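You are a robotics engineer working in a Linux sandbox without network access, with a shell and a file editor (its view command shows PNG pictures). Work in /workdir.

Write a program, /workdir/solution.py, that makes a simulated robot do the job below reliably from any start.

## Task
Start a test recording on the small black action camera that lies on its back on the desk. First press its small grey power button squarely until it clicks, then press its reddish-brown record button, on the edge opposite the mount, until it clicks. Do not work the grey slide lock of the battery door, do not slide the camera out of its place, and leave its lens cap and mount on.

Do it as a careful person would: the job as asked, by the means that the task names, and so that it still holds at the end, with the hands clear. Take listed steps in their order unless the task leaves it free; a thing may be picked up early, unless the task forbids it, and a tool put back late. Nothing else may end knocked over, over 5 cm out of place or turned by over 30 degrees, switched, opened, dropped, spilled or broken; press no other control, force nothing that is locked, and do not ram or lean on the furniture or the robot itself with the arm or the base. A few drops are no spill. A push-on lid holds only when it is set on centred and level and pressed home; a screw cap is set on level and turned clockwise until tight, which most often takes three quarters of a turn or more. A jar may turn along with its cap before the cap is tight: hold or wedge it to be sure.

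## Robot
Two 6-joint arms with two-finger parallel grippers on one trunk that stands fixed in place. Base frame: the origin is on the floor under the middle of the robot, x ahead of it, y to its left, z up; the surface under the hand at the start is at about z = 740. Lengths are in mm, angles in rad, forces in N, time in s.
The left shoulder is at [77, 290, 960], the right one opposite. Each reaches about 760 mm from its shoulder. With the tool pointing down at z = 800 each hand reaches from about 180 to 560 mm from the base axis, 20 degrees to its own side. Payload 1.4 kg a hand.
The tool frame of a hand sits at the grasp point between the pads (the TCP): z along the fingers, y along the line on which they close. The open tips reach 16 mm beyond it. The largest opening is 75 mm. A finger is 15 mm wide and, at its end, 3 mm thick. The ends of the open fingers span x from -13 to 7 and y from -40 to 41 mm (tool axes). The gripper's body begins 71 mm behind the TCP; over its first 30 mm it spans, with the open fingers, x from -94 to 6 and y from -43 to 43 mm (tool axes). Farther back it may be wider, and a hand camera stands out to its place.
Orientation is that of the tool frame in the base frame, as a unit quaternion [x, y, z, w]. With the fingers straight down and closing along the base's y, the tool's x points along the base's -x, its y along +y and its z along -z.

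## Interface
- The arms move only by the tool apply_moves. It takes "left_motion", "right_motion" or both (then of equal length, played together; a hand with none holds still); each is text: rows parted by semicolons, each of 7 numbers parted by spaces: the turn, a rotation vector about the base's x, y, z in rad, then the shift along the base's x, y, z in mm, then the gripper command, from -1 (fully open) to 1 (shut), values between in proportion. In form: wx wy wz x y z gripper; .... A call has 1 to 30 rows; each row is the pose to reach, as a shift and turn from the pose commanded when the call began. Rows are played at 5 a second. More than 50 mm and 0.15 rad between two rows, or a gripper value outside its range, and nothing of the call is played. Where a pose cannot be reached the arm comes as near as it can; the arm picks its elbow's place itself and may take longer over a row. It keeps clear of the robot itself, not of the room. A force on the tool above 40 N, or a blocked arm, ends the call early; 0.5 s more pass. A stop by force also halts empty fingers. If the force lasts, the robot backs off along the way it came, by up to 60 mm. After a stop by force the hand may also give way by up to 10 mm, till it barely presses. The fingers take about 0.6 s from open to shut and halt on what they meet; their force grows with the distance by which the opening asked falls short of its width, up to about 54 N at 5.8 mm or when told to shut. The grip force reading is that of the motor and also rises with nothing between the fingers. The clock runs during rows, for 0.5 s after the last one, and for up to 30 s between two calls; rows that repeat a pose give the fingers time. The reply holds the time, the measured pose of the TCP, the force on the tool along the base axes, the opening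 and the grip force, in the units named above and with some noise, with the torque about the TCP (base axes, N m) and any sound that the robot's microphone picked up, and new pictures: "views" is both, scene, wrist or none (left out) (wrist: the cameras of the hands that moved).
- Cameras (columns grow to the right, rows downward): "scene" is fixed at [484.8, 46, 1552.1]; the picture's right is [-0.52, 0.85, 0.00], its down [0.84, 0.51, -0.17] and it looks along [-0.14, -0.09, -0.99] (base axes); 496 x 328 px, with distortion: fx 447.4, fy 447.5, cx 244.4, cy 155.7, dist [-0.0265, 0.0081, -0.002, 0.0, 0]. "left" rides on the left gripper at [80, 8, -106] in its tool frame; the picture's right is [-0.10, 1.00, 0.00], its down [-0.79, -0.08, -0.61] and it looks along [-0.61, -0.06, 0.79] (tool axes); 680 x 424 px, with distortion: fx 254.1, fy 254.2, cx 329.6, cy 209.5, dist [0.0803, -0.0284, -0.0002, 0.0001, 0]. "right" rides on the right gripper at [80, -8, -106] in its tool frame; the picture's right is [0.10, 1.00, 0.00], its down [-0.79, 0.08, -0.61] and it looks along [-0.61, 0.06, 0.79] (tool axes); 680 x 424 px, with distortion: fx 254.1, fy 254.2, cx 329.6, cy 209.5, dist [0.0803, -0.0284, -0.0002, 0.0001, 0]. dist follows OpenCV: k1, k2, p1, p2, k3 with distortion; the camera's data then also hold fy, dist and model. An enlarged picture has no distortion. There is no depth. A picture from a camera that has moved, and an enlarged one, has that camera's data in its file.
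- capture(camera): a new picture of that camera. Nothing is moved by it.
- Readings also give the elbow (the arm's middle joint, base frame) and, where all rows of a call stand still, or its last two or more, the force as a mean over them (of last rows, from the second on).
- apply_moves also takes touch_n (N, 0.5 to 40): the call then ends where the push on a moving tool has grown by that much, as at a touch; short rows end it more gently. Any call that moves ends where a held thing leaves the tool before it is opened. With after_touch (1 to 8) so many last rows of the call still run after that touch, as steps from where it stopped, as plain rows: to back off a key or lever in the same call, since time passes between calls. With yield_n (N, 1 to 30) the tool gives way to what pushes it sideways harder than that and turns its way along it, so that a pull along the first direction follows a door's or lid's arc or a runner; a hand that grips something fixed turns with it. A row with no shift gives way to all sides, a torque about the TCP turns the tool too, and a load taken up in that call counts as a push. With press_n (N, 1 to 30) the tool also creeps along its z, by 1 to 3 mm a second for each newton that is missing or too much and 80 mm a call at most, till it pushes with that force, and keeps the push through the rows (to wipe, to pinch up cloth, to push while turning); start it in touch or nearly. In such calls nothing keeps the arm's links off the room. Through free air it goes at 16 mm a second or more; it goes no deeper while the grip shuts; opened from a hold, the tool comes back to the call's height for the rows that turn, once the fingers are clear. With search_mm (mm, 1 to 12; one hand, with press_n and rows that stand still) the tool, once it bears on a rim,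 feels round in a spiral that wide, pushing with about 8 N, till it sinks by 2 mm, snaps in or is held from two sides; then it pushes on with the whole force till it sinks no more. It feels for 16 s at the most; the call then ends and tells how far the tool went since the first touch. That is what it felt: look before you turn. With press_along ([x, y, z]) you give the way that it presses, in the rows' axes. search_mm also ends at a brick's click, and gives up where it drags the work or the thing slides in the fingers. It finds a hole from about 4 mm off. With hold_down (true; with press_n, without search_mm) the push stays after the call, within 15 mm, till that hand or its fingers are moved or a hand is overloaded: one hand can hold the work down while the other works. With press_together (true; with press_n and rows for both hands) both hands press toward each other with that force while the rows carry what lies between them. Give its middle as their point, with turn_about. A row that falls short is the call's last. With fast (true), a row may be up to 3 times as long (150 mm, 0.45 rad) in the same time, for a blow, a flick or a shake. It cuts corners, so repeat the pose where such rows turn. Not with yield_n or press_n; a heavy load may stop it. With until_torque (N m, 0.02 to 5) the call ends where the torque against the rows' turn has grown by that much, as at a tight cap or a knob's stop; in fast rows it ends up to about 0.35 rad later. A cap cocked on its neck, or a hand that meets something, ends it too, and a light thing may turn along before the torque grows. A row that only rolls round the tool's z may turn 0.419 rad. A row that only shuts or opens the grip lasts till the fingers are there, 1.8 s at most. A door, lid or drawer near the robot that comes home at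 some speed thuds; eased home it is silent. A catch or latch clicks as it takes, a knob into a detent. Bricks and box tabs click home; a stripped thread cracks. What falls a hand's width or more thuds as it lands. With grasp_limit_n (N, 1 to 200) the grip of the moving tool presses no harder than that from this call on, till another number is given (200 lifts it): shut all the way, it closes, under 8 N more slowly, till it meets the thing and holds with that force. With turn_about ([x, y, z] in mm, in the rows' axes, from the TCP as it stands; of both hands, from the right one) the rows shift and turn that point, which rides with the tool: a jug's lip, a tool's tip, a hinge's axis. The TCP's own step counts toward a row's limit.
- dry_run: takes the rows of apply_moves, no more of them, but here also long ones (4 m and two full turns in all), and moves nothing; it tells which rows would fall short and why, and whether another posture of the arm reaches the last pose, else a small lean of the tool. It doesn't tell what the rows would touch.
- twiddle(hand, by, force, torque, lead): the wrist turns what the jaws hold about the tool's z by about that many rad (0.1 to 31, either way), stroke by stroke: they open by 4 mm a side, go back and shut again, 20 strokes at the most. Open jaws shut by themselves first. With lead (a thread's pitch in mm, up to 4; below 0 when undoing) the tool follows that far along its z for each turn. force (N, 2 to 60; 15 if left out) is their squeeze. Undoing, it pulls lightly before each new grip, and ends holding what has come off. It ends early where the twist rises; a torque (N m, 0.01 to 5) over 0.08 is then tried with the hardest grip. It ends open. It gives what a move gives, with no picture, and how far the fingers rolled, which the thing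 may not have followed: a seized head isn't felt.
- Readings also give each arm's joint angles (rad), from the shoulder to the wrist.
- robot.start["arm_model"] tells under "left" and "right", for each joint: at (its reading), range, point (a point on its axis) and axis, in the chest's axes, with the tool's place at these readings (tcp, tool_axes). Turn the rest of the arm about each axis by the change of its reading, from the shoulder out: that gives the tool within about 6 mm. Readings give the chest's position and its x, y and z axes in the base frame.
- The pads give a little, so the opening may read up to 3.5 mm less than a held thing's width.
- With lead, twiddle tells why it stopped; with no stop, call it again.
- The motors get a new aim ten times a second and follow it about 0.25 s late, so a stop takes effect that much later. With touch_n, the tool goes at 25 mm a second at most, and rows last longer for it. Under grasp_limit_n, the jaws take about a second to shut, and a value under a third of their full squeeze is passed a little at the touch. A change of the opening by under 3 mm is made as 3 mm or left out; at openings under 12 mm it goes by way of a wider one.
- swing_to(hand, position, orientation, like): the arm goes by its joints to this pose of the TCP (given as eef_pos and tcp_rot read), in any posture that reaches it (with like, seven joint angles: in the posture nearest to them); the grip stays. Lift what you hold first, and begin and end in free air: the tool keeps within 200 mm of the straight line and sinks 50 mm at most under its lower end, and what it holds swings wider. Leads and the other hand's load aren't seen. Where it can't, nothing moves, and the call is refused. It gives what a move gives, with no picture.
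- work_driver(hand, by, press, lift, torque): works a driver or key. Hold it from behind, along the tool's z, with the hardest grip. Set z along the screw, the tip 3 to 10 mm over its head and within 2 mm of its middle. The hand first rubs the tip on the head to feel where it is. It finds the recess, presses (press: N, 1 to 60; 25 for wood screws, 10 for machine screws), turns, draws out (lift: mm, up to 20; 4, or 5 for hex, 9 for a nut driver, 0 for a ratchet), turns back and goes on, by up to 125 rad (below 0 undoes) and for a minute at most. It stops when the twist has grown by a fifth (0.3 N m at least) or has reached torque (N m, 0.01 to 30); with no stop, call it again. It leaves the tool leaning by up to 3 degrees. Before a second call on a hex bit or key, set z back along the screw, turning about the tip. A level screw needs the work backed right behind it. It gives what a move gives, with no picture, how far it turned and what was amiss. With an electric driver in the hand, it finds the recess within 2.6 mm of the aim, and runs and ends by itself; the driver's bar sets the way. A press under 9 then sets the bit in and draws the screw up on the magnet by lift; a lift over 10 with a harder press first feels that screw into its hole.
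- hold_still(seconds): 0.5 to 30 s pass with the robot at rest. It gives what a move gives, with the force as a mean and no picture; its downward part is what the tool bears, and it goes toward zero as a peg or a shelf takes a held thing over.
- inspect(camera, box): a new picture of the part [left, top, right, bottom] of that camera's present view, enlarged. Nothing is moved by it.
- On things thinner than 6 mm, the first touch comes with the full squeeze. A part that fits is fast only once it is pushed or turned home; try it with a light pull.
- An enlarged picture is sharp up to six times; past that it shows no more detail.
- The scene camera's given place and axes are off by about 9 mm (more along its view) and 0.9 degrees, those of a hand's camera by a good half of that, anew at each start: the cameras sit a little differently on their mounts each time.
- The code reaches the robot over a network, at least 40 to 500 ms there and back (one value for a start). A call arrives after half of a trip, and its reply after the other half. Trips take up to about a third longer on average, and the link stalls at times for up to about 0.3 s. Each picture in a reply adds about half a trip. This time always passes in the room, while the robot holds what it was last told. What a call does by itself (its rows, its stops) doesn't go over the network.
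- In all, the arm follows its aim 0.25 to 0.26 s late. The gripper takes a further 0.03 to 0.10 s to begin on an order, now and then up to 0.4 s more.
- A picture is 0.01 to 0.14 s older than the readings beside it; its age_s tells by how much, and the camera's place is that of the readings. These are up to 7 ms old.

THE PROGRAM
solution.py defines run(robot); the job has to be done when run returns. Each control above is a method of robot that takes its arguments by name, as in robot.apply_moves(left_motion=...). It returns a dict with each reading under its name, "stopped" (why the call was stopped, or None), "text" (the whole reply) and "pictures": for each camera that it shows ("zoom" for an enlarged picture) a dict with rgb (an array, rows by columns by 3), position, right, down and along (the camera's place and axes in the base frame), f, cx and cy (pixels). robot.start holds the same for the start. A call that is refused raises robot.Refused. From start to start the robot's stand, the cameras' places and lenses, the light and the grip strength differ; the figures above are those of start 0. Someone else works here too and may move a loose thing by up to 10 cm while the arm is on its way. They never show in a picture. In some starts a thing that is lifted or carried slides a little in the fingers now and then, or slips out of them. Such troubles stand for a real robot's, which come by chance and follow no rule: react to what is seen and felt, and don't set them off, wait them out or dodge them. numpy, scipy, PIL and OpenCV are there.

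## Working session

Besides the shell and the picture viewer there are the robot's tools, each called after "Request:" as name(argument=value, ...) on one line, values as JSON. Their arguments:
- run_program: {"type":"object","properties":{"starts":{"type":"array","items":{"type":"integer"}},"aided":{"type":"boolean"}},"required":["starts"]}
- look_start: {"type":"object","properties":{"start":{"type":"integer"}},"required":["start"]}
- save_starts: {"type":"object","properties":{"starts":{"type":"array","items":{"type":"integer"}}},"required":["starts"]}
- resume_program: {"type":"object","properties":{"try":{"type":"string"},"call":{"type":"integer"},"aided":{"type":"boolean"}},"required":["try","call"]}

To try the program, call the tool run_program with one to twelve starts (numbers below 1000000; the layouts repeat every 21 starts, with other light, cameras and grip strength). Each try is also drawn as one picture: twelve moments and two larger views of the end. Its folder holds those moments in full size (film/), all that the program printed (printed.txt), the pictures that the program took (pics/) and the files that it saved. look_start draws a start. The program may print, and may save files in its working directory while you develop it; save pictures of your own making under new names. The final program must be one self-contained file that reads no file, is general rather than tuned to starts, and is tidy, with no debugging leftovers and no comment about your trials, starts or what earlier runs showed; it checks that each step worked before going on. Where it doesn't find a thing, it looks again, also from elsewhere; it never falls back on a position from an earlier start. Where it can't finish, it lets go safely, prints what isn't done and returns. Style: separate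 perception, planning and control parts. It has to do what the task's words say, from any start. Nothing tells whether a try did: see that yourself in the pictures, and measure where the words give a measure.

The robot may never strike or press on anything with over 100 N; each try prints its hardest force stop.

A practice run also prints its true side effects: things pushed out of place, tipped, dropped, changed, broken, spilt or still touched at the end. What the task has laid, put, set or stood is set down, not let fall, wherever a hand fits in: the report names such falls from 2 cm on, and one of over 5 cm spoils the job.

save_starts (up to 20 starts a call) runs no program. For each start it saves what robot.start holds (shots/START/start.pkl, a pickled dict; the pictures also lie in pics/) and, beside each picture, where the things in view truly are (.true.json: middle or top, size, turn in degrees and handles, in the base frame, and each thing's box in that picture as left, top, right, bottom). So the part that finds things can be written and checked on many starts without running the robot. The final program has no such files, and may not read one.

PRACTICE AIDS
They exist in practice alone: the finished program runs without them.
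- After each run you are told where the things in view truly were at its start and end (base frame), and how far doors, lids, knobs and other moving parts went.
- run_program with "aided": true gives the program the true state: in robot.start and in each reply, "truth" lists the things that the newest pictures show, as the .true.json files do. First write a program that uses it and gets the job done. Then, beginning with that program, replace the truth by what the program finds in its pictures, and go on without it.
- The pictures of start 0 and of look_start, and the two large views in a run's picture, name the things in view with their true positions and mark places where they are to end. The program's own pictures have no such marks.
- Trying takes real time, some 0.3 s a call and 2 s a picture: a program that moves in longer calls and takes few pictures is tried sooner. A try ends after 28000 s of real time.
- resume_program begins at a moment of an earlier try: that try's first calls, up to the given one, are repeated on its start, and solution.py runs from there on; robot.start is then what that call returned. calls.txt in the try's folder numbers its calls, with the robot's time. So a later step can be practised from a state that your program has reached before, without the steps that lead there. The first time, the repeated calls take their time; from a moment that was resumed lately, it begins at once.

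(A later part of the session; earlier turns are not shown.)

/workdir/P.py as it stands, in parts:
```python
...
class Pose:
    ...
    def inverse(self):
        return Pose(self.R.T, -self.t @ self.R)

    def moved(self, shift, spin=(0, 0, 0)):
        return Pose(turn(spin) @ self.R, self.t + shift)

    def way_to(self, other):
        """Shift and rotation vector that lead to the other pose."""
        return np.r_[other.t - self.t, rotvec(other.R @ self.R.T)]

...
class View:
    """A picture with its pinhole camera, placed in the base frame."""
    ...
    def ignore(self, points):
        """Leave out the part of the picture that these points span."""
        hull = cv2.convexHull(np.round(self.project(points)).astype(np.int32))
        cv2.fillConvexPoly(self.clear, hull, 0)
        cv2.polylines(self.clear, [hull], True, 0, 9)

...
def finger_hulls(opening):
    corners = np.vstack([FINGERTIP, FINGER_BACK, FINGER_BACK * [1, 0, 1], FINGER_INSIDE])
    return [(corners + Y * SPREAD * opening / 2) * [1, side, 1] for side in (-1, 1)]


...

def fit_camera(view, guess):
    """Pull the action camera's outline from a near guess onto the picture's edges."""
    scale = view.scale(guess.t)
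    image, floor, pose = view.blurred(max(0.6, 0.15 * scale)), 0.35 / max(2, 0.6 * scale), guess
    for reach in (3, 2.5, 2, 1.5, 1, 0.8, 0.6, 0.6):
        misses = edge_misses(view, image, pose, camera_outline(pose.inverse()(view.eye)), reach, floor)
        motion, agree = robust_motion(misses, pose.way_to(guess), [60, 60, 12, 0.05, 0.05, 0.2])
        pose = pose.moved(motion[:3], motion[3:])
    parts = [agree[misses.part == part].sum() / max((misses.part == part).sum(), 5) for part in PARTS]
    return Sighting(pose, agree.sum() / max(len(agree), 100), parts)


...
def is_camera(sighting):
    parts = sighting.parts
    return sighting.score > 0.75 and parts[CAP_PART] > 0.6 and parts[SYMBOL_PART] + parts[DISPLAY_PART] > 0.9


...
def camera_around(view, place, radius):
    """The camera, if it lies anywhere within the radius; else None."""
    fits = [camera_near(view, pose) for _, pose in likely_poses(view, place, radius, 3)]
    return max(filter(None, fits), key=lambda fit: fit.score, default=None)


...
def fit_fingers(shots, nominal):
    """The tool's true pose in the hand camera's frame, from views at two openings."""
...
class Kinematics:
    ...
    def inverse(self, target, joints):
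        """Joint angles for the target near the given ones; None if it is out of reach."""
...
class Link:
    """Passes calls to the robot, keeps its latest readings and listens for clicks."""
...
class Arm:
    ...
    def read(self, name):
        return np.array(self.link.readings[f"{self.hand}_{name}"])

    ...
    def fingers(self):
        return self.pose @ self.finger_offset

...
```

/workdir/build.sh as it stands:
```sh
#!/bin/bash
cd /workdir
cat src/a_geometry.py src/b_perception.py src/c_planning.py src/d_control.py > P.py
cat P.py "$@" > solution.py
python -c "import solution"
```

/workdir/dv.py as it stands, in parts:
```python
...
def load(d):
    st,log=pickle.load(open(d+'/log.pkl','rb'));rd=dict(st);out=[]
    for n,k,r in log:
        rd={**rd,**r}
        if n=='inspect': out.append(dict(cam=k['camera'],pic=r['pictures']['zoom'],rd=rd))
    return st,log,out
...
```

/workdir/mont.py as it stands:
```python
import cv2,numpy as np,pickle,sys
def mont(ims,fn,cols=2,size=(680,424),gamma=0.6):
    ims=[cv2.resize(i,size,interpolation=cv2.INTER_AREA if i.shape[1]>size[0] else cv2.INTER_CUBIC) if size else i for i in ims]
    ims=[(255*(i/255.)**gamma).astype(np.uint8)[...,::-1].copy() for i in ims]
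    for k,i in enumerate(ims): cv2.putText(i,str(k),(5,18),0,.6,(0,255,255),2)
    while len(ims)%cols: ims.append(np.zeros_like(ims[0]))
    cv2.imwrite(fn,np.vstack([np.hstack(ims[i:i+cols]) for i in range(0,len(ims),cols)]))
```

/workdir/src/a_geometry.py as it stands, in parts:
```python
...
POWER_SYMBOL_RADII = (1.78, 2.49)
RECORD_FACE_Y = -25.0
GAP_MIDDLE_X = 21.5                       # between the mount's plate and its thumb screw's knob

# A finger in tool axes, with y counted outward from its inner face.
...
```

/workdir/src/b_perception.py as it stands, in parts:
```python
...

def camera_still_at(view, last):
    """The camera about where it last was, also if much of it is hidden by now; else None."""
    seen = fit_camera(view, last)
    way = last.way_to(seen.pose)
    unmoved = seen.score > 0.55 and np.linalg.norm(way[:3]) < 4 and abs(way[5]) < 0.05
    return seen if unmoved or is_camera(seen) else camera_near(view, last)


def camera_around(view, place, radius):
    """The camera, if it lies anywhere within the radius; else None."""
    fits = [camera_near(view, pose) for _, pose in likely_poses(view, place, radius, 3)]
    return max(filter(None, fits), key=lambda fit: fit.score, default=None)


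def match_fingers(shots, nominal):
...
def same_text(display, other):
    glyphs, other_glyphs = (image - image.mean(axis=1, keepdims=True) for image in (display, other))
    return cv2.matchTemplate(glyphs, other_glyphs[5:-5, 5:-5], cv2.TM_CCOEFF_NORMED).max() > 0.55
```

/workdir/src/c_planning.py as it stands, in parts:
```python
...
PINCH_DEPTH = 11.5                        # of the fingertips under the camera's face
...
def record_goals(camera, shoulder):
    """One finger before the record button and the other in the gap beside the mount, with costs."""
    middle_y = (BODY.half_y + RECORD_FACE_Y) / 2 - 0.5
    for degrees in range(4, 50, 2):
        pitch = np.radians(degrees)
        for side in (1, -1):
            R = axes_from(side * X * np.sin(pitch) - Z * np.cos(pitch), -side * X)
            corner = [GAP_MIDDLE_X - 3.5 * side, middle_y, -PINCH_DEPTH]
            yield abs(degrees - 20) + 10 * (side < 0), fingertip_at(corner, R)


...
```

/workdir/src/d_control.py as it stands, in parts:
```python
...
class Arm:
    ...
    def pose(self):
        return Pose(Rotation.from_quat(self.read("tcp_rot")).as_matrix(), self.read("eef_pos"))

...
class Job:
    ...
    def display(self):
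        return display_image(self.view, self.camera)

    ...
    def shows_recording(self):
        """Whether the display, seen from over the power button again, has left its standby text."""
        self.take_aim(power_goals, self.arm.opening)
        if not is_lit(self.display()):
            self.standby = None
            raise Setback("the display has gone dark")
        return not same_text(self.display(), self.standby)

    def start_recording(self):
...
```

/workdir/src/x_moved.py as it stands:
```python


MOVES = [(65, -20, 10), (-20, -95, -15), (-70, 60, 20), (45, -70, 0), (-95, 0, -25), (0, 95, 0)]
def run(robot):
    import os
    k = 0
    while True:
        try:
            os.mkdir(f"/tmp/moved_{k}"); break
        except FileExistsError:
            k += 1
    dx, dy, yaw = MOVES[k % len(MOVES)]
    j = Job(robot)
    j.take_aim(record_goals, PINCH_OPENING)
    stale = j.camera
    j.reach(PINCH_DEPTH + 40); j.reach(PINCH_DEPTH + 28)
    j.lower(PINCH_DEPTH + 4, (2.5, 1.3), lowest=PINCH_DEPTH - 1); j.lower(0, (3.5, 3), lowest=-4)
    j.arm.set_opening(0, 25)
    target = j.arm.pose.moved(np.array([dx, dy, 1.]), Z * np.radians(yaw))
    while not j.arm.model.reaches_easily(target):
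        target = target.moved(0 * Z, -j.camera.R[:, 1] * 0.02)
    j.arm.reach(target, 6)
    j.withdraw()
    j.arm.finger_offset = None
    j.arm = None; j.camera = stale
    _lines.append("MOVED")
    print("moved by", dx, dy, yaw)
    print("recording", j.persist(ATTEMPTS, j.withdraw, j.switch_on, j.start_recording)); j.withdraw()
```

```bash
cd /workdir && sed -n '/MOVED/,$p' runs/025_start32/trace.txt | cut -c1-110 | head -75; python - <<'EOF'
import pickle
from mont import *
st,log=pickle.load(open(f'runs/025_start32/log.pkl','rb'))
idx=[i for i,(n,k,r) in enumerate(log) if n=='inspect']
print([(i,'C') for i,(n,k,r) in enumerate(log) if 'click' in r['text']])
sel=[i for i in idx if 55<i<115][:24]
print(sel)
mont([log[i][2]['pictures']['zoom']['rgb'] for i in sel],'pics/f32.png',cols=6,size=(272,170))
EOF
```

```text
MOVED
FINGERS [ 4.9 -2.3 -0.3] [-0.1  0.8  0.1]
tip [-2.1  0.5 64.5] rot [-0.  -0.1 -0.1] 0.95 [1.  1.  0.8 1.  1. ] F [ 1.8 -1.8  2.1] lead [-4.4 20.5 -9.1  
AIM left 36 [628.    5.3 769.2]
tip [-0.2 -0.1 42.3] rot [0.2 0.3 0. ] 0.97 [1.  1.  0.9 1.  1. ] F [-1.4  0.5  1.1] lead [ -4.2   9.3  15.8 -
tip [-1.   0.2 30.7] rot [0.2 0.2 0.2] 1.00 [1. 1. 1. 1. 1.] F [-5.3  2.2  2.2] lead [ -4.   11.8  11.1 -16.1 
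tip [-0.8  1.  14.8] rot [0.5 0.9 0.4] 1.00 [1. 1. 1. 1. 1.] F [-6.  2.  1.] lead [-3.5 11.7 -1.3 -5.  -2.3 -5
tip [-1.3  1.   8.5] rot [0.6 1.1 0.3] 1.00 [1. 1. 1. 1. 1.] F [-3.1  1.1  1.4] lead [-1.3 13.8 -1.9 -8.8 -0.4
tip [-0.3  0.2  5.8] rot [0.6 0.9 0.3] 1.00 [1. 1. 1. 1. 1.] F [-4.   0.2  1.8] lead [-1.4 17.4 -3.6 -8.5 -1.3
tip [ 0.4 -0.4  5.3] rot [0.6 0.9 0.4] 1.00 [1. 1. 1. 1. 1.] F [-3.9  1.6  1.5] lead [ -2.3  15.4   3.7 -13.  
tip [-0.5  0.1  2.6] rot [0.6 1.2 0.3] 1.00 [1. 1. 1. 1. 1.] F [-5.8  2.3  2. ] lead [-1.1 15.6 -0.4  0.8  0.8
LOWERED 3 [-0.5  0.1  2.6]
HEARD click
PRESS 5.5 F [-8.   3.3  7.1] click True
PRESS 0.0 F [-6.4  2.2 -2.2] click True
tip [-4.8  3.7 51.5] rot [0.5 1.1 0.2] 0.95 [1.  1.  0.8 1.  1. ] F [ 0.9  1.  -3.3] lead [  3.7 -27.    3.7  
FINGERS [  4.4  -3.4 -11.4] [-0.2  0.8  0.1]
tip [ 0.7 -0.4 64.4] rot [ 0.  -0.1  0.1] 0.99 [1.  1.  0.9 1.  1. ] F [-0.6  0.5 -0.5] lead [ 1.9 10.3 -3.8 -
AIM right 46 [616.8  14.4 773.7]
tip [-0.5  0.2 50.6] rot [-0.3  0.5  0.2] 0.93 [1.  1.  0.8 1.  0.9] F [-1.  -2.   1.6] lead [ 3.2 12.9  4.1 -
tip [-0.  -0.8 43.1] rot [-0.1  0.2 -0.1] 0.90 [0.9 1.  0.7 1.  1. ] F [-1.  -0.9 -0.1] lead [  2.3   5.1  22.
tip [-3.1 -0.9 25.5] rot [-0.5  1.   0. ] 0.84 [0.8 0.9 0.7 1.  0.9] F [-6.2 -3.8  1.4] lead [  2.   16.2 -14.
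tip [-0.3  0.5 19.4] rot [-0.5  1.8  1.4] 0.76 [0.8 0.5 0.6 0.9 1. ] F [-2.6 -2.1  2.5] lead [  1.8   8.8   6.
tip [ 0.4  1.2 15.9] rot [-0.4  2.3  1.9] 0.73 [0.9 0.4 0.6 0.9 0.9] F [-5.7 -3.   2.6] lead [-0.7 12.7  0.9 -
LOWERED 15.5 [ 0.4  1.2 15.9]
tip [ 1.3  0.8 12.1] rot [0.1 1.5 1.2] 0.77 [0.  0.2 0.6 0.9 1. ] F [ 0.2 -0.4  1.7] lead [-2.7 19.7 -3.   0.6
tip [0.  0.5 6.1] rot [-0.2  2.2  2.2] 0.72 [0.  0.  0.6 0.9 0.9] F [-4.5 -1.7  1.6] lead [  1.   12.3   2.3 -
tip [-1.7  2.2 67.5] rot [-0.7 -0.3  0.1] 0.98 [1.  1.  0.9 1.  1. ] F [-5.3  3.  -0.2] lead [  3.   38.2 -51.
AIM left 32 [630.7   2.  769.1]
tip [ 2.4 -0.4 67.5] rot [ 0.3 -0.5  0. ] 0.99 [1.  1.  0.9 1.  1. ] F [5.7 3.9 0.2] lead [ 4.8 14.5 -8.7  4.2
AIM right 46 [617.3  14.1 773.5]
tip [ 0.5 -1.1 52.8] rot [-0.1  0.4  0. ] 0.94 [0.9 1.  0.9 1.  0.9] F [-0.3 -0.1  0.9] lead [ 5.  19.1 -1.5 -
tip [-0.3  0.3 39.8] rot [-0.1  0.1 -0.2] 0.87 [0.9 1.  0.7 1.  0.9] F [8.2 4.4 0.1] lead [  2.7   4.1  16.4 -
tip [-0.1 -0.1 30.6] rot [-0.1 -0.  -0.2] 0.82 [0.8 1.  0.6 0.9 0.9] F [ 1.2 -0.1  0.7] lead [  2.8  23.5 -10.
tip [-0.5  0.2 25.4] rot [-0.1  0.2 -0.1] 0.79 [0.8 0.8 0.6 0.9 0.9] F [-3.8 -3.8  2. ] lead [ 2.3 18.9 -5.5 -
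tip [ 0.6  1.  24.5] rot [-0.2 -0.1  0.2] 0.73 [0.8 0.7 0.6 1.  0.6] F [-2.4 -0.7  1.7] lead [ 1.8 19.2 -2.8 -
tip [ 0.9  0.3 23.7] rot [ 0.3 -0.1  0.1] 0.79 [0.7 0.8 0.6 1.  0.9] F [ 0.2 -0.3  1.1] lead [  2.1  24.2 -12.
tip [ 1.5  1.4 20.9] rot [-0.1  1.   1.4] 0.75 [0.8 0.5 0.6 0.9 1. ] F [-8.2 -5.2  2.8] lead [ 2.4 20.  -1.2 -
tip [0.3 0.6 8.8] rot [0.3 5.1 3.5] 0.64 [1.  0.3 0.6 0.6 0.8] F [-4.5 -2.3  2.3] lead [ 0.8 10.   0.8 -5.6  0
LOWERED 15.5 [0.3 0.6 8.8]
tip [1.4 0.4 3.7] rot [0.6 4.3 4.1] 0.57 [0.  0.  0.8 0.4 0.8] F [-8.  -4.4  1.5] lead [ 1.  16.  -7.5 -0.4  0
tip [1.1 0.6 2.8] rot [0.4 4.5 3.8] 0.61 [0.  0.  0.8 0.5 0.9] F [-0.3 -0.3  0.9] lead [ 2.9 14.2  3.7 -3.9  0
tip [0.9 0.4 2. ] rot [0.3 4.5 3.9] 0.59 [0.  0.  0.8 0.4 0.9] F [1.3 1.1 1.3] lead [ 1.3 15.1  3.7  0.2  0.8 
tip [3.9 0.5 2. ] rot [1.1 3.3 3.5] 0.54 [0.  0.  0.8 0.4 0.8] F [1.5 1.7 1.6] lead [ 1.  19.6 -1.9  4.9  0.1 
tip [-0.4  1.1  4.4] rot [0.5 4.9 3.5] 0.59 [0.  0.  0.8 0.5 0.8] F [-1.6 -2.7 -0.5] lead [  2.4 -13.5  21.5 -
tip [-2.6 -0.5 63.2] rot [ 0.1  0.3 -0.3] 0.95 [1.  1.  0.8 1.  1. ] F [-0.2  0.9  1. ] lead [ 0.6 15.2 -2.  -
AIM left 36 [629.8   2.1 769.2]
tip [ 0.2 -0.6 65.5] rot [-0.4  0.1  0.4] 0.99 [1.  1.  0.9 1.  1. ] F [-4.6 -3.4  1.1] lead [ 1.4 14.2 -9.6 -
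AIM right 46 [616.8  14.4 773.2]
tip [-2.  -0.7 47.1] rot [-0.4  1.2 -0.5] 0.92 [0.9 1.  0.8 1.  0.9] F [-4.4 -3.3  0.6] lead [  2.4  -4.6  35.
tip [-0.6 -0.7 40.6] rot [-0.2  0.1  0. ] 0.89 [1.  1.  0.7 1.  1. ] F [ 6.   4.2 -1.3] lead [ 1.8 -7.8  6.5 -
tip [-0.7 -1.4 26.4] rot [-0.5  0.3  0.2] 0.83 [0.8 0.9 0.7 0.9 0.9] F [-5.2 -3.6  1.9] lead [ 3.4 14.9 -9.   
tip [-0.9 -0.7 22.3] rot [-0.1  0.6  0.4] 0.78 [0.7 0.7 0.6 0.9 1. ] F [-5.8 -4.4  1.6] lead [  3.8  14.1   2.
tip [-0.1  1.  17.4] rot [-0.2  1.9  1.5] 0.72 [0.8 0.2 0.5 0.9 1. ] F [6.2 3.5 0.5] lead [ 3.3 14.2  1.2 -4.6
tip [ 0.8 -0.7 67.2] rot [-0.7 -0.5 -0.3] 0.98 [1.  1.  0.9 1.  1. ] F [0.8 1.  1.2] lead [ 3.  12.5 -4.5  7.3
AIM left 32 [630.4   2.1 769.3]
tip [-1.4 -1.6 64.8] rot [-0.3  0.   0.1] 0.98 [1.  1.  0.9 1.  1. ] F [-9.1 -5.4  1.3] lead [  1.8  28.5 -40.
AIM right 46 [616.8  14.3 773.2]
tip [-1.5 -0.1 52.1] rot [-0.4  0.5  0.3] 0.96 [1.  1.  0.9 1.  0.9] F [-2.  -1.9  1.9] lead [ 2.5 18.4 -8.8 -
tip [-1.2 -0.8 38.5] rot [ 0.1  0.3 -0.2] 0.86 [0.9 1.  0.6 1.  0.9] F [1.4 0.7 1.8] lead [ 2.  17.9 -3.6 -4. 
tip [-1.6 -1.5 25.8] rot [-0.3  0.6 -0. ] 0.84 [0.8 0.9 0.7 0.9 0.9] F [-7.1 -4.1  2.2] lead [  2.8  12.1  -3.
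tip [-0.2 -0.7 21.9] rot [0.4 0.7 0.1] 0.75 [0.6 0.5 0.6 1.  1. ] F [-4.3 -2.1  0.8] lead [  3.9  10.6   8.6 -
tip [-0.7  1.7 15.6] rot [0.1 2.4 1.4] 0.72 [0.9 0.2 0.6 0.9 1. ] F [-3.6 -2.4  1.7] lead [ 2.2 14.4 -3.4 -5.1
tip [ 0.3  0.4 65.3] rot [-0.6 -0.3 -0.2] 0.98 [1.  1.  0.9 1.  1. ] F [-8.4  4.1  0.6] lead [  2.6  14.7 -13.
AIM left 32 [630.2   1.8 769.1]
tip [ 3.6 -1.1 68.6] rot [ 0.3 -0.3  0. ] 0.99 [1.  1.  0.9 1.  1. ] F [-12.2  -8.2  -0.6] lead [  5.7   6.2  
AIM right 46 [616.8  14.3 773. ]
tip [ 0.5  0.4 55.4] rot [-0.2  0.1 -0.3] 0.94 [0.9 1.  0.9 1.  0.9] F [1.8 1.  1.2] lead [ 2.6 11.8  5.9 -8.2
tip [-0.9  1.  39.9] rot [0.1 0.3 0.1] 0.87 [0.9 1.  0.6 1.  0.9] F [8.  4.  1.2] lead [  1.2   8.9  11.4 -12.
tip [-0.5 -0.  27.5] rot [-0.   0.3  0.3] 0.80 [0.8 0.9 0.6 1.  0.9] F [0.9 0.6 1. ] lead [ -0.7  19.6 -12.2  
tip [ 0.2  0.  22.7] rot [0.4 0.4 0.3] 0.80 [0.8 0.7 0.6 1.  1. ] F [-2.1 -0.4  0.7] lead [ 1.6 13.3  1.1 -8.7
tip [-0.4  1.2 15.7] rot [-0.4  2.5  2.5] 0.72 [0.7 0.4 0.5 0.9 0.9] F [-6.  -4.8  1.5] lead [ 1.5 10.9  2.2 -
LOWERED 15.5 [-0.4  1.2 15.7]
tip [ 0.8  2.3 62.2] rot [-0.2  0.1  0. ] 0.98 [1.  1.  0.9 1.  1. ] F [-12.6   6.5  -1.6] lead [ 4.8  7.7 -4.
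AIM left 32 [630.7   1.8 769.3]
[(35, 'C'), (66, 'C')]
[57, 59, 61, 63, 65, 69, 74, 76, 79, 81, 83, 85, 87, 89, 91, 93, 95, 97, 102, 104, 107, 109, 111, 113]
```

View /workdir/pics/f32.png

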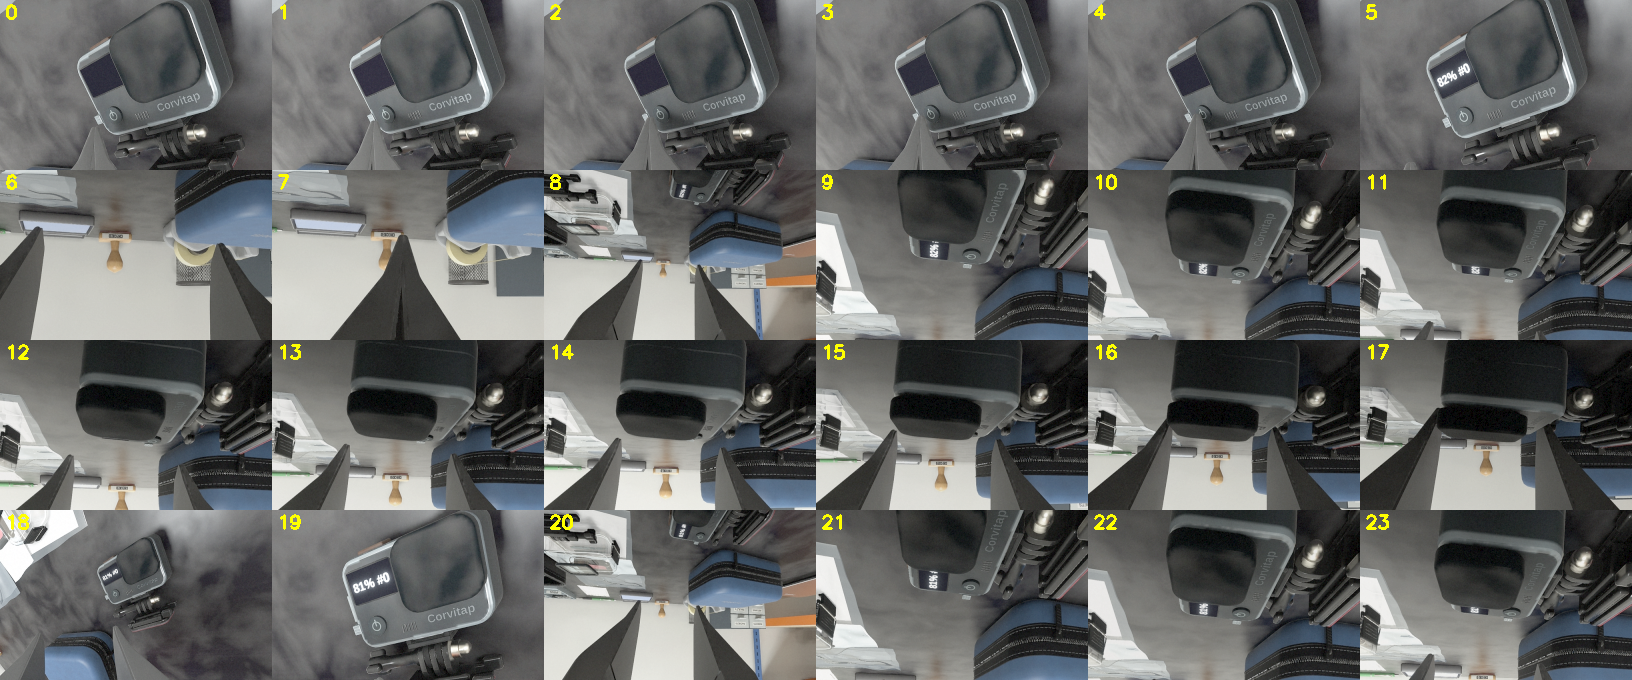

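```bash
cd /workdir && python - <<'EOF'
p='src/b_perception.py'
s=open(p).read()
s=s.replace('''def fit_camera(view, guess):
    """Pull the action camera's outline from a near guess onto the picture's edges."""
''','''def fit_camera(view, guess, leeway=(60, 60, 12, 0.05, 0.05, 0.2)):
    """Pull the action camera's outline from a near guess onto the picture's edges."""
''')
s=s.replace('''pose.way_to(guess), [60, 60, 12, 0.05, 0.05, 0.2])''','''pose.way_to(guess), leeway)''')
open(p,'w').write(s)
EOF
./build.sh; cat > graze.py <<'EOF'
import pickle,numpy as np,sys
from P import *
np.set_printoptions(suppress=True,precision=1,linewidth=200)
st,log=pickle.load(open(f'runs/025_start32/log.pkl','rb'))
class R: start=st
link=Link(R); arm=Arm(link,'right')
def upto(i):
    for n,k,r in log[:i+1]: link.readings.update(r)
shots=[(View(log[74][2]['pictures']['zoom']),75),(View(log[76][2]['pictures']['zoom']),0)]
arm.finger_offset=arm.eye.mount@fit_fingers(shots,arm.eye.mount.inverse()).pose
def view(i):
    upto(i); v=View(log[i][2]['pictures']['zoom'])
    for hull in finger_hulls(arm.read("width")): v.ignore(arm.fingers(hull))
    return v
seqs=[];cur=[]
for i,(n,k,r) in enumerate(log):
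    if n=='inspect' and i>78:
        if k['camera']=='right': cur.append(i)
        elif cur: seqs.append(cur);cur=[]
rng=np.random.default_rng(0)
for lee in [(.3,.3,.3,.001,.001,.001),(0.1,0.1,0.1,.0005,.0005,.0005)]:
  print('leeway',lee)
  for seq in seqs[:4]:
    last=camera_around(view(seq[1]),np.array([617,14,773.]),20).pose; first=last
    for i in seq[2:]:
        v=view(i); f=fit_camera(v,last); h=fit_camera(v,last,lee)
        false=[fit_camera(v,last.moved(np.r_[d*np.cos(a),d*np.sin(a),0]),lee).score for d in (8,15,40) for a in rng.uniform(0,6.3,3)]
        w=first.way_to(f.pose); w2=first.way_to(h.pose)
        print(i,'free %.2f'%f.score,is_camera(f),w[:3],np.degrees(w[3:]),'held %.2f'%h.score,w2[:3],np.degrees(w2[3:]),'false %.2f %.2f %.2f'%tuple(np.max(np.reshape(false,(3,3)),1)))
        last=f.pose if is_camera(f) and f.score>.85 else h.pose
    print()
EOF
python graze.py
```

```text
leeway (0.3, 0.3, 0.3, 0.001, 0.001, 0.001)
83 free 0.93 True [-0.3 -0.4 -0.5] [ 0.2 -0.2  0. ] held 0.94 [-0.4 -0.4 -0.4] [ 0. -0.  0.] false 0.43 0.33 0.24
85 free 0.90 True [-0.4 -0.1 -0.4] [ 0.2 -0.1  0. ] held 0.91 [-0.4 -0.1 -0.4] [ 0.2 -0.1  0. ] false 0.39 0.38 0.31
87 free 0.84 True [-0.5 -0.6 -0.3] [ 0.2 -0.1 -0. ] held 0.84 [-0.5 -0.5 -0.3] [ 0.2 -0.1  0. ] false 0.52 0.44 0.46
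89 free 0.75 True [-0.7 -1.1 -0.1] [ 0.5 -1.  -1.3] held 0.66 [-0.4 -0.7 -0.3] [ 0.1 -0.2  0. ] false 0.58 0.39 0.38
91 free 0.73 False [ 0.8 -3.2 -0.1] [ 0.5 -1.9 -2.2] held 0.74 [ 0.2 -2.6 -0.5] [ 0.1 -0.2  0. ] false 0.60 0.39 0.34
93 free 0.77 False [ 1.  -3.6 -0.3] [ 0.  -1.3 -1.3] held 0.80 [ 0.6 -3.2 -0.6] [ 0.1 -0.2 -0. ] false 0.43 0.29 0.36
95 free 0.72 False [-0.3 -2.7  0.2] [ 0.2 -1.5 -2.3] held 0.65 [ 0.2 -2.  -0.1] [ 0.  -0.3 -0. ] false 0.46 0.57 0.47
97 free 0.55 False [ 2.7 -2.8  0.1] [ 0.5 -3.2 -6.8] held 0.51 [ 0.2 -2.1  0.1] [-0.  -0.3 -0. ] false 0.44 0.38 0.34

111 free 0.94 True [-0.9  0.2 -0.5] [ 0.2 -0.2  0. ] held 0.95 [-0.9  0.2 -0.4] [ 0.  -0.1  0. ] false 0.45 0.35 0.33
113 free 0.87 True [-1.  -0.5 -0.6] [ 0.1 -0.1  0.1] held 0.87 [-0.9 -0.5 -0.7] [ 0.2 -0.2  0. ] false 0.46 0.37 0.14
115 free 0.82 True [-1.1 -0.3 -0.4] [ 0.1 -0.1  0. ] held 0.81 [-1.  -0.2 -0.5] [ 0.1 -0.1  0.1] false 0.46 0.16 0.22
117 free 0.79 True [-1.4 -0.1 -0.3] [ 0.  -0.2  0. ] held 0.78 [-1.3 -0.1 -0.3] [ 0.1 -0.1  0.1] false 0.55 0.37 0.40
119 free 0.73 False [-1.1 -0.7 -0.3] [ 0.2 -0.1 -0.1] held 0.74 [-1.  -0.7 -0.4] [ 0.1 -0.1  0. ] false 0.58 0.43 0.39
121 free 0.79 True [-1.  -0.6 -0.5] [-0.1 -0.2 -0.2] held 0.78 [-1.  -0.6 -0.5] [ 0.1 -0.2  0. ] false 0.61 0.39 0.36
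123 free 0.75 False [-1.8 -0.7 -1.6] [ 0.3 -1.1 -1.4] held 0.63 [-1.  -0.5 -1.6] [ 0.1 -0.3 -0. ] false 0.42 0.61 0.34
125 free 0.64 False [-4.3 -2.1  0.8] [-0.3 -4.1 -3.9] held 0.74 [-1.  -0.7 -0.4] [ 0.1 -0.3 -0. ] false 0.42 0.34 0.33
127 free 0.68 False [-0.7 -1.6  0.2] [ 0.  -1.6 -2.2] held 0.68 [-0.9 -1.  -0.1] [ 0.  -0.3 -0. ] false 0.47 0.40 0.32
129 free 0.67 False [-1.  -1.5  0.1] [ 0.2 -1.7 -2.3] held 0.67 [-0.8 -0.9 -0.2] [ 0.  -0.3 -0.1] false 0.39 0.44 0.23
131 free 0.53 False [-3.8 -3.   0.7] [ 0.8 -3.1 -5.3] held 0.64 [-0.8 -0.9  0. ] [-0.  -0.3 -0.1] false 0.49 0.38 0.43
133 free 0.62 False [-0.5 -1.4  0.1] [-0.2 -1.4 -1.9] held 0.63 [-0.8 -1.  -0.1] [-0.1 -0.4 -0.1] false 0.47 0.34 0.32
135 free 0.71 False [-1.6 -1.5  1.2] [ 0.1 -1.5 -1.8] held 0.70 [-0.9 -0.7  0.7] [-0.1 -0.4 -0.1] false 0.34 0.28 0.31
137 free 0.66 False [-0.3 -3.1  0.4] [ 0.1 -1.6 -2.2] held 0.62 [-0.4 -2.3  0.2] [-0.1 -0.4 -0.1] false 0.60 0.41 0.32

155 free 0.92 True [-0.3 -0.4  0.3] [ 0.  -0.1  0.3] held 0.93 [-0.2 -0.3  0.2] [-0.  -0.1  0.1] false 0.45 0.44 0.21
157 free 0.89 True [-0.  -0.5  0.7] [ 0.1 -0.1  0.3] held 0.89 [-0.  -0.5  0.7] [ 0.1 -0.1  0.3] false 0.61 0.45 0.40
159 free 0.83 True [-0.7 -0.6  0.2] [ 0.1 -0.   0.3] held 0.83 [-0.5 -0.6  0.1] [ 0.1 -0.1  0.3] false 0.56 0.30 0.15
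161 free 0.77 True [-0.7 -0.6  0.3] [-0.3 -0.3  0.2] held 0.76 [-0.6 -0.6  0.3] [ 0.1 -0.2  0.3] false 0.58 0.31 0.44
163 free 0.71 False [-0.4 -0.9  0.5] [ 0.1 -1.7 -1.1] held 0.67 [-0.8 -0.6  0.1] [ 0.  -0.2  0.3] false 0.60 0.44 0.39
165 free 0.65 False [-3.6 -4.1  1.2] [-0.7 -3.2 -3.1] held 0.74 [-0.  -2.8  0.2] [ 0.  -0.2  0.3] false 0.55 0.34 0.41

178 free 0.96 True [-0.  -0.4  0.1] [ 0.2 -0.1 -0. ] held 0.97 [-0.1 -0.4  0.2] [ 0. -0. -0.] false 0.46 0.33 0.09
180 free 0.86 True [-0.3 -0.9  0.3] [ 0.1 -0.1 -0. ] held 0.85 [-0.2 -0.9  0.2] [ 0.2 -0.1 -0. ] false 0.45 0.41 0.37
182 free 0.84 True [-0.7 -0.6  0.2] [ 0.2 -0.  -0. ] held 0.84 [-0.6 -0.5  0.1] [ 0.1 -0.1 -0. ] false 0.47 0.22 0.37
184 free 0.75 True [-0.8 -0.6  0.1] [-0.3 -0.2 -0.3] held 0.75 [-0.8 -0.6  0.1] [ 0.1 -0.1 -0. ] false 0.60 0.31 0.33
186 free 0.72 False [-0.5 -1.   0.7] [ 0.2 -1.9 -1.5] held 0.75 [-1.  -0.6  0.2] [ 0.1 -0.2 -0. ] false 0.51 0.49 0.39
188 free 0.65 False [-3.2 -4.2  1. ] [-0.3 -3.1 -3.5] held 0.78 [ 0.1 -2.9  0.1] [ 0.  -0.2 -0.1] false 0.65 0.40 0.31

leeway (0.1, 0.1, 0.1, 0.0005, 0.0005, 0.0005)
83 free 0.93 True [-0.3 -0.4 -0.5] [ 0.2 -0.2  0. ] held 0.93 [-0.3 -0.4 -0.4] [ 0. -0. -0.] false 0.45 0.28 0.28
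85 free 0.90 True [-0.4 -0.1 -0.4] [ 0.2 -0.1  0. ] held 0.90 [-0.4 -0.1 -0.4] [ 0.2 -0.2  0. ] false 0.40 0.34 0.25
87 free 0.84 True [-0.5 -0.6 -0.3] [ 0.2 -0.1 -0. ] held 0.83 [-0.4 -0.5 -0.3] [ 0.2 -0.1  0. ] false 0.43 0.31 0.36
89 free 0.76 True [-0.9 -1.1 -0.1] [ 0.5 -1.  -1.5] held 0.65 [-0.3 -0.6 -0.4] [ 0.2 -0.1  0. ] false 0.43 0.32 0.26
91 free 0.73 False [ 0.8 -3.2 -0.1] [ 0.5 -1.9 -2.2] held 0.63 [-0.3 -0.8 -0.2] [ 0.2 -0.1  0. ] false 0.27 0.31 0.35
93 free 0.77 False [ 1.  -3.6 -0.3] [ 0.  -1.3 -1.3] held 0.44 [-0.3 -0.8 -0.1] [ 0.2 -0.1  0. ] false 0.51 0.35 0.30
95 free 0.72 False [-0.3 -2.7  0.2] [ 0.2 -1.5 -2.3] held 0.49 [-0.2 -1.  -0. ] [ 0.2 -0.1  0. ] false 0.39 0.26 0.36
97 free 0.52 False [-0.1 -3.3  0.3] [ 0.6 -1.8 -4.1] held 0.44 [-0.2 -1.1  0.1] [ 0.2 -0.1  0. ] false 0.35 0.38 0.23

111 free 0.94 True [-0.9  0.2 -0.5] [ 0.2 -0.2  0. ] held 0.87 [-0.5  0.2 -0.6] [-0. -0.  0.] false 0.44 0.29 0.34
113 free 0.87 True [-1.  -0.5 -0.6] [ 0.1 -0.1  0.1] held 0.87 [-0.9 -0.4 -0.7] [ 0.2 -0.2  0. ] false 0.33 0.20 0.30
115 free 0.82 True [-1.1 -0.3 -0.4] [ 0.1 -0.1  0. ] held 0.81 [-1.  -0.3 -0.5] [ 0.1 -0.1  0.1] false 0.33 0.41 0.27
117 free 0.79 True [-1.3 -0.1 -0.3] [ 0.  -0.2  0. ] held 0.78 [-1.1 -0.1 -0.4] [ 0.1 -0.1  0.1] false 0.45 0.38 0.14
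119 free 0.73 False [-1.1 -0.7 -0.3] [ 0.2 -0.1 -0.1] held 0.72 [-1.  -0.5 -0.4] [ 0.1 -0.1  0.1] false 0.38 0.22 0.30
121 free 0.80 True [-1.  -0.6 -0.5] [-0.1 -0.2 -0.1] held 0.78 [-1.  -0.6 -0.5] [ 0.1 -0.1  0.1] false 0.33 0.31 0.39
123 free 0.75 False [-1.8 -0.7 -1.6] [ 0.3 -1.1 -1.4] held 0.55 [-1.1 -0.8 -1.2] [ 0.1 -0.1  0.1] false 0.35 0.44 0.23
125 free 0.64 False [-4.3 -2.1  0.8] [-0.3 -4.1 -3.9] held 0.77 [-1.1 -0.6 -0.6] [ 0.1 -0.1  0.1] false 0.40 0.40 0.34
127 free 0.57 False [-6.1 -2.7  0.8] [-0.8 -3.1 -4.4] held 0.56 [-1.  -0.9 -0.4] [ 0.1 -0.1  0.1] false 0.34 0.31 0.37
129 free 0.68 False [-1.1 -1.6  0.1] [ 0.3 -1.8 -2.3] held 0.65 [-1.  -0.8 -0.2] [ 0.1 -0.1  0.1] false 0.35 0.26 0.48
131 free 0.53 False [-4.  -3.   0.7] [ 0.8 -3.1 -5.3] held 0.59 [-1.  -0.9 -0.1] [ 0.1 -0.1  0.1] false 0.44 0.32 0.25
133 free 0.59 False [-0.5 -1.6  0.1] [-0.  -1.7 -2.3] held 0.61 [-1.  -0.9 -0.1] [ 0.1 -0.1  0.1] false 0.35 0.31 0.26
135 free 0.58 False [-6.5 -2.3  1.8] [-0.8 -3.1 -3.7] held 0.61 [-1.  -0.7  0.3] [ 0.1 -0.1  0.1] false 0.38 0.29 0.34
137 free 0.66 False [-0.3 -3.1  0.4] [ 0.1 -1.6 -2.2] held 0.45 [-1.  -0.8  0.4] [ 0.1 -0.1  0.1] false 0.50 0.31 0.33

155 free 0.92 True [-0.3 -0.4  0.3] [ 0.  -0.1  0.3] held 0.91 [-0.  -0.3  0.1] [-0. -0.  0.] false 0.43 0.14 0.30
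157 free 0.89 True [-0.  -0.5  0.7] [ 0.1 -0.1  0.3] held 0.87 [-0.1 -0.5  0.7] [ 0.  -0.1  0.3] false 0.37 0.20 0.28
159 free 0.83 True [-0.7 -0.6  0.2] [ 0.1 -0.   0.3] held 0.83 [-0.3 -0.5  0.1] [ 0.1 -0.1  0.3] false 0.42 0.30 0.35
161 free 0.78 True [-0.6 -0.5  0.3] [-0.4 -0.2  0.2] held 0.75 [-0.3 -0.5  0.2] [ 0.1 -0.1  0.3] false 0.45 0.40 0.39
163 free 0.72 False [-0.4 -0.9  0.5] [ 0.1 -1.7 -1.1] held 0.68 [-0.3 -0.5  0.1] [ 0.1 -0.1  0.3] false 0.50 0.31 0.32
165 free 0.73 False [ 1.  -3.3  0.8] [-0.  -2.4 -1.9] held 0.47 [-0.3 -0.6  0.2] [ 0.1 -0.1  0.3] false 0.40 0.33 0.37

178 free 0.96 True [-0.  -0.4  0.1] [ 0.2 -0.1 -0. ] held 0.97 [ 0.  -0.3  0.1] [ 0. -0. -0.] false 0.28 0.31 0.20
180 free 0.86 True [-0.3 -0.9  0.3] [ 0.1 -0.1 -0. ] held 0.85 [-0.  -0.8  0.1] [ 0.2 -0.1 -0. ] false 0.38 0.36 0.40
182 free 0.84 True [-0.7 -0.6  0.2] [ 0.2 -0.  -0. ] held 0.81 [-0.5 -0.6  0.1] [ 0.1 -0.1 -0. ] false 0.35 0.22 0.13
184 free 0.75 True [-0.8 -0.6  0.1] [-0.3 -0.2 -0.3] held 0.76 [-0.5 -0.6  0.1] [ 0.1 -0.1 -0. ] false 0.38 0.26 0.43
186 free 0.72 False [-0.5 -1.   0.7] [ 0.2 -1.9 -1.5] held 0.73 [-0.6 -0.6  0.1] [ 0.1 -0.1 -0. ] false 0.36 0.35 0.21
188 free 0.66 False [-3.1 -4.2  1. ] [-0.3 -3.1 -3.3] held 0.49 [-0.6 -0.7  0.2] [ 0.1 -0.1 -0. ] false 0.46 0.31 0.38
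```

```bash
cd /workdir && python - <<'EOF'
p='src/b_perception.py'
s=open(p).read()
a=s.index('def camera_still_at'); b=s.index('def camera_around')
s=s[:a]+'''def camera_still_at(view, last):
    """The camera about where it last was; else None.

    At a grazing angle little of its face shows, and the fit is then held close to the last pose.
    """
    for fit in (fit_camera, camera_near):
        seen = fit(view, last)
        if seen and seen.score > 0.8:
            return seen
    held = fit_camera(view, last, leeway=np.repeat([0.3, 0.001], 3))
    return held if held.score > 0.5 else None


'''+s[b:]
open(p,'w').write(s)

p='src/c_planning.py'
s=open(p).read()
s=s.replace('''    """One finger before the record button and the other in the gap beside the mount, with costs."""
''','''    """One finger before the record button and the other in the gap beside the mount, with costs.

    However the fingers lean, their back edge enters that gap at the same place.
    """
''')
s=s.replace('''            corner = [GAP_MIDDLE_X - 3.5 * side, middle_y, -PINCH_DEPTH]
''','''            from_middle = (PINCH_DEPTH - GAP_TOP_DEPTH) * np.tan(pitch) - GAP_HALF_WIDTH
            corner = [GAP_MIDDLE_X + side * from_middle, middle_y, -PINCH_DEPTH]
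''')
open(p,'w').write(s)

p='src/a_geometry.py'
s=open(p).read()
s=s.replace('''GAP_MIDDLE_X = 21.5                       # between the mount's plate and its thumb screw's knob
''','''# The gap between the mount's plate and its thumb screw's knob, where a finger fits in.
GAP_MIDDLE_X, GAP_HALF_WIDTH, GAP_TOP_DEPTH = 21.5, 6.2, 4.0
''').replace('''RECORD_FACE_Y = -25.0
#''','''RECORD_FACE_Y = -25.0

#''')
open(p,'w').write(s)

p='src/d_control.py'
s=open(p).read()
s=s.replace('''        return not same_text(self.display(), self.standby)
''','''        if same_text(self.display(), self.standby):
            self.standby = self.display()     # its battery figure keeps falling
            return False
        return True
''')
open(p,'w').write(s)
EOF
sed -i 's/^MOVES = .*/MOVES = [(65, -20, 10), (70, 0, 0), (60, -40, -15), (75, 10, 0)]/' src/x_moved.py; rm -rf /tmp/moved_*; ./build.sh src/x_moved.py src/z_dev.py
```

```text
(no output)
```

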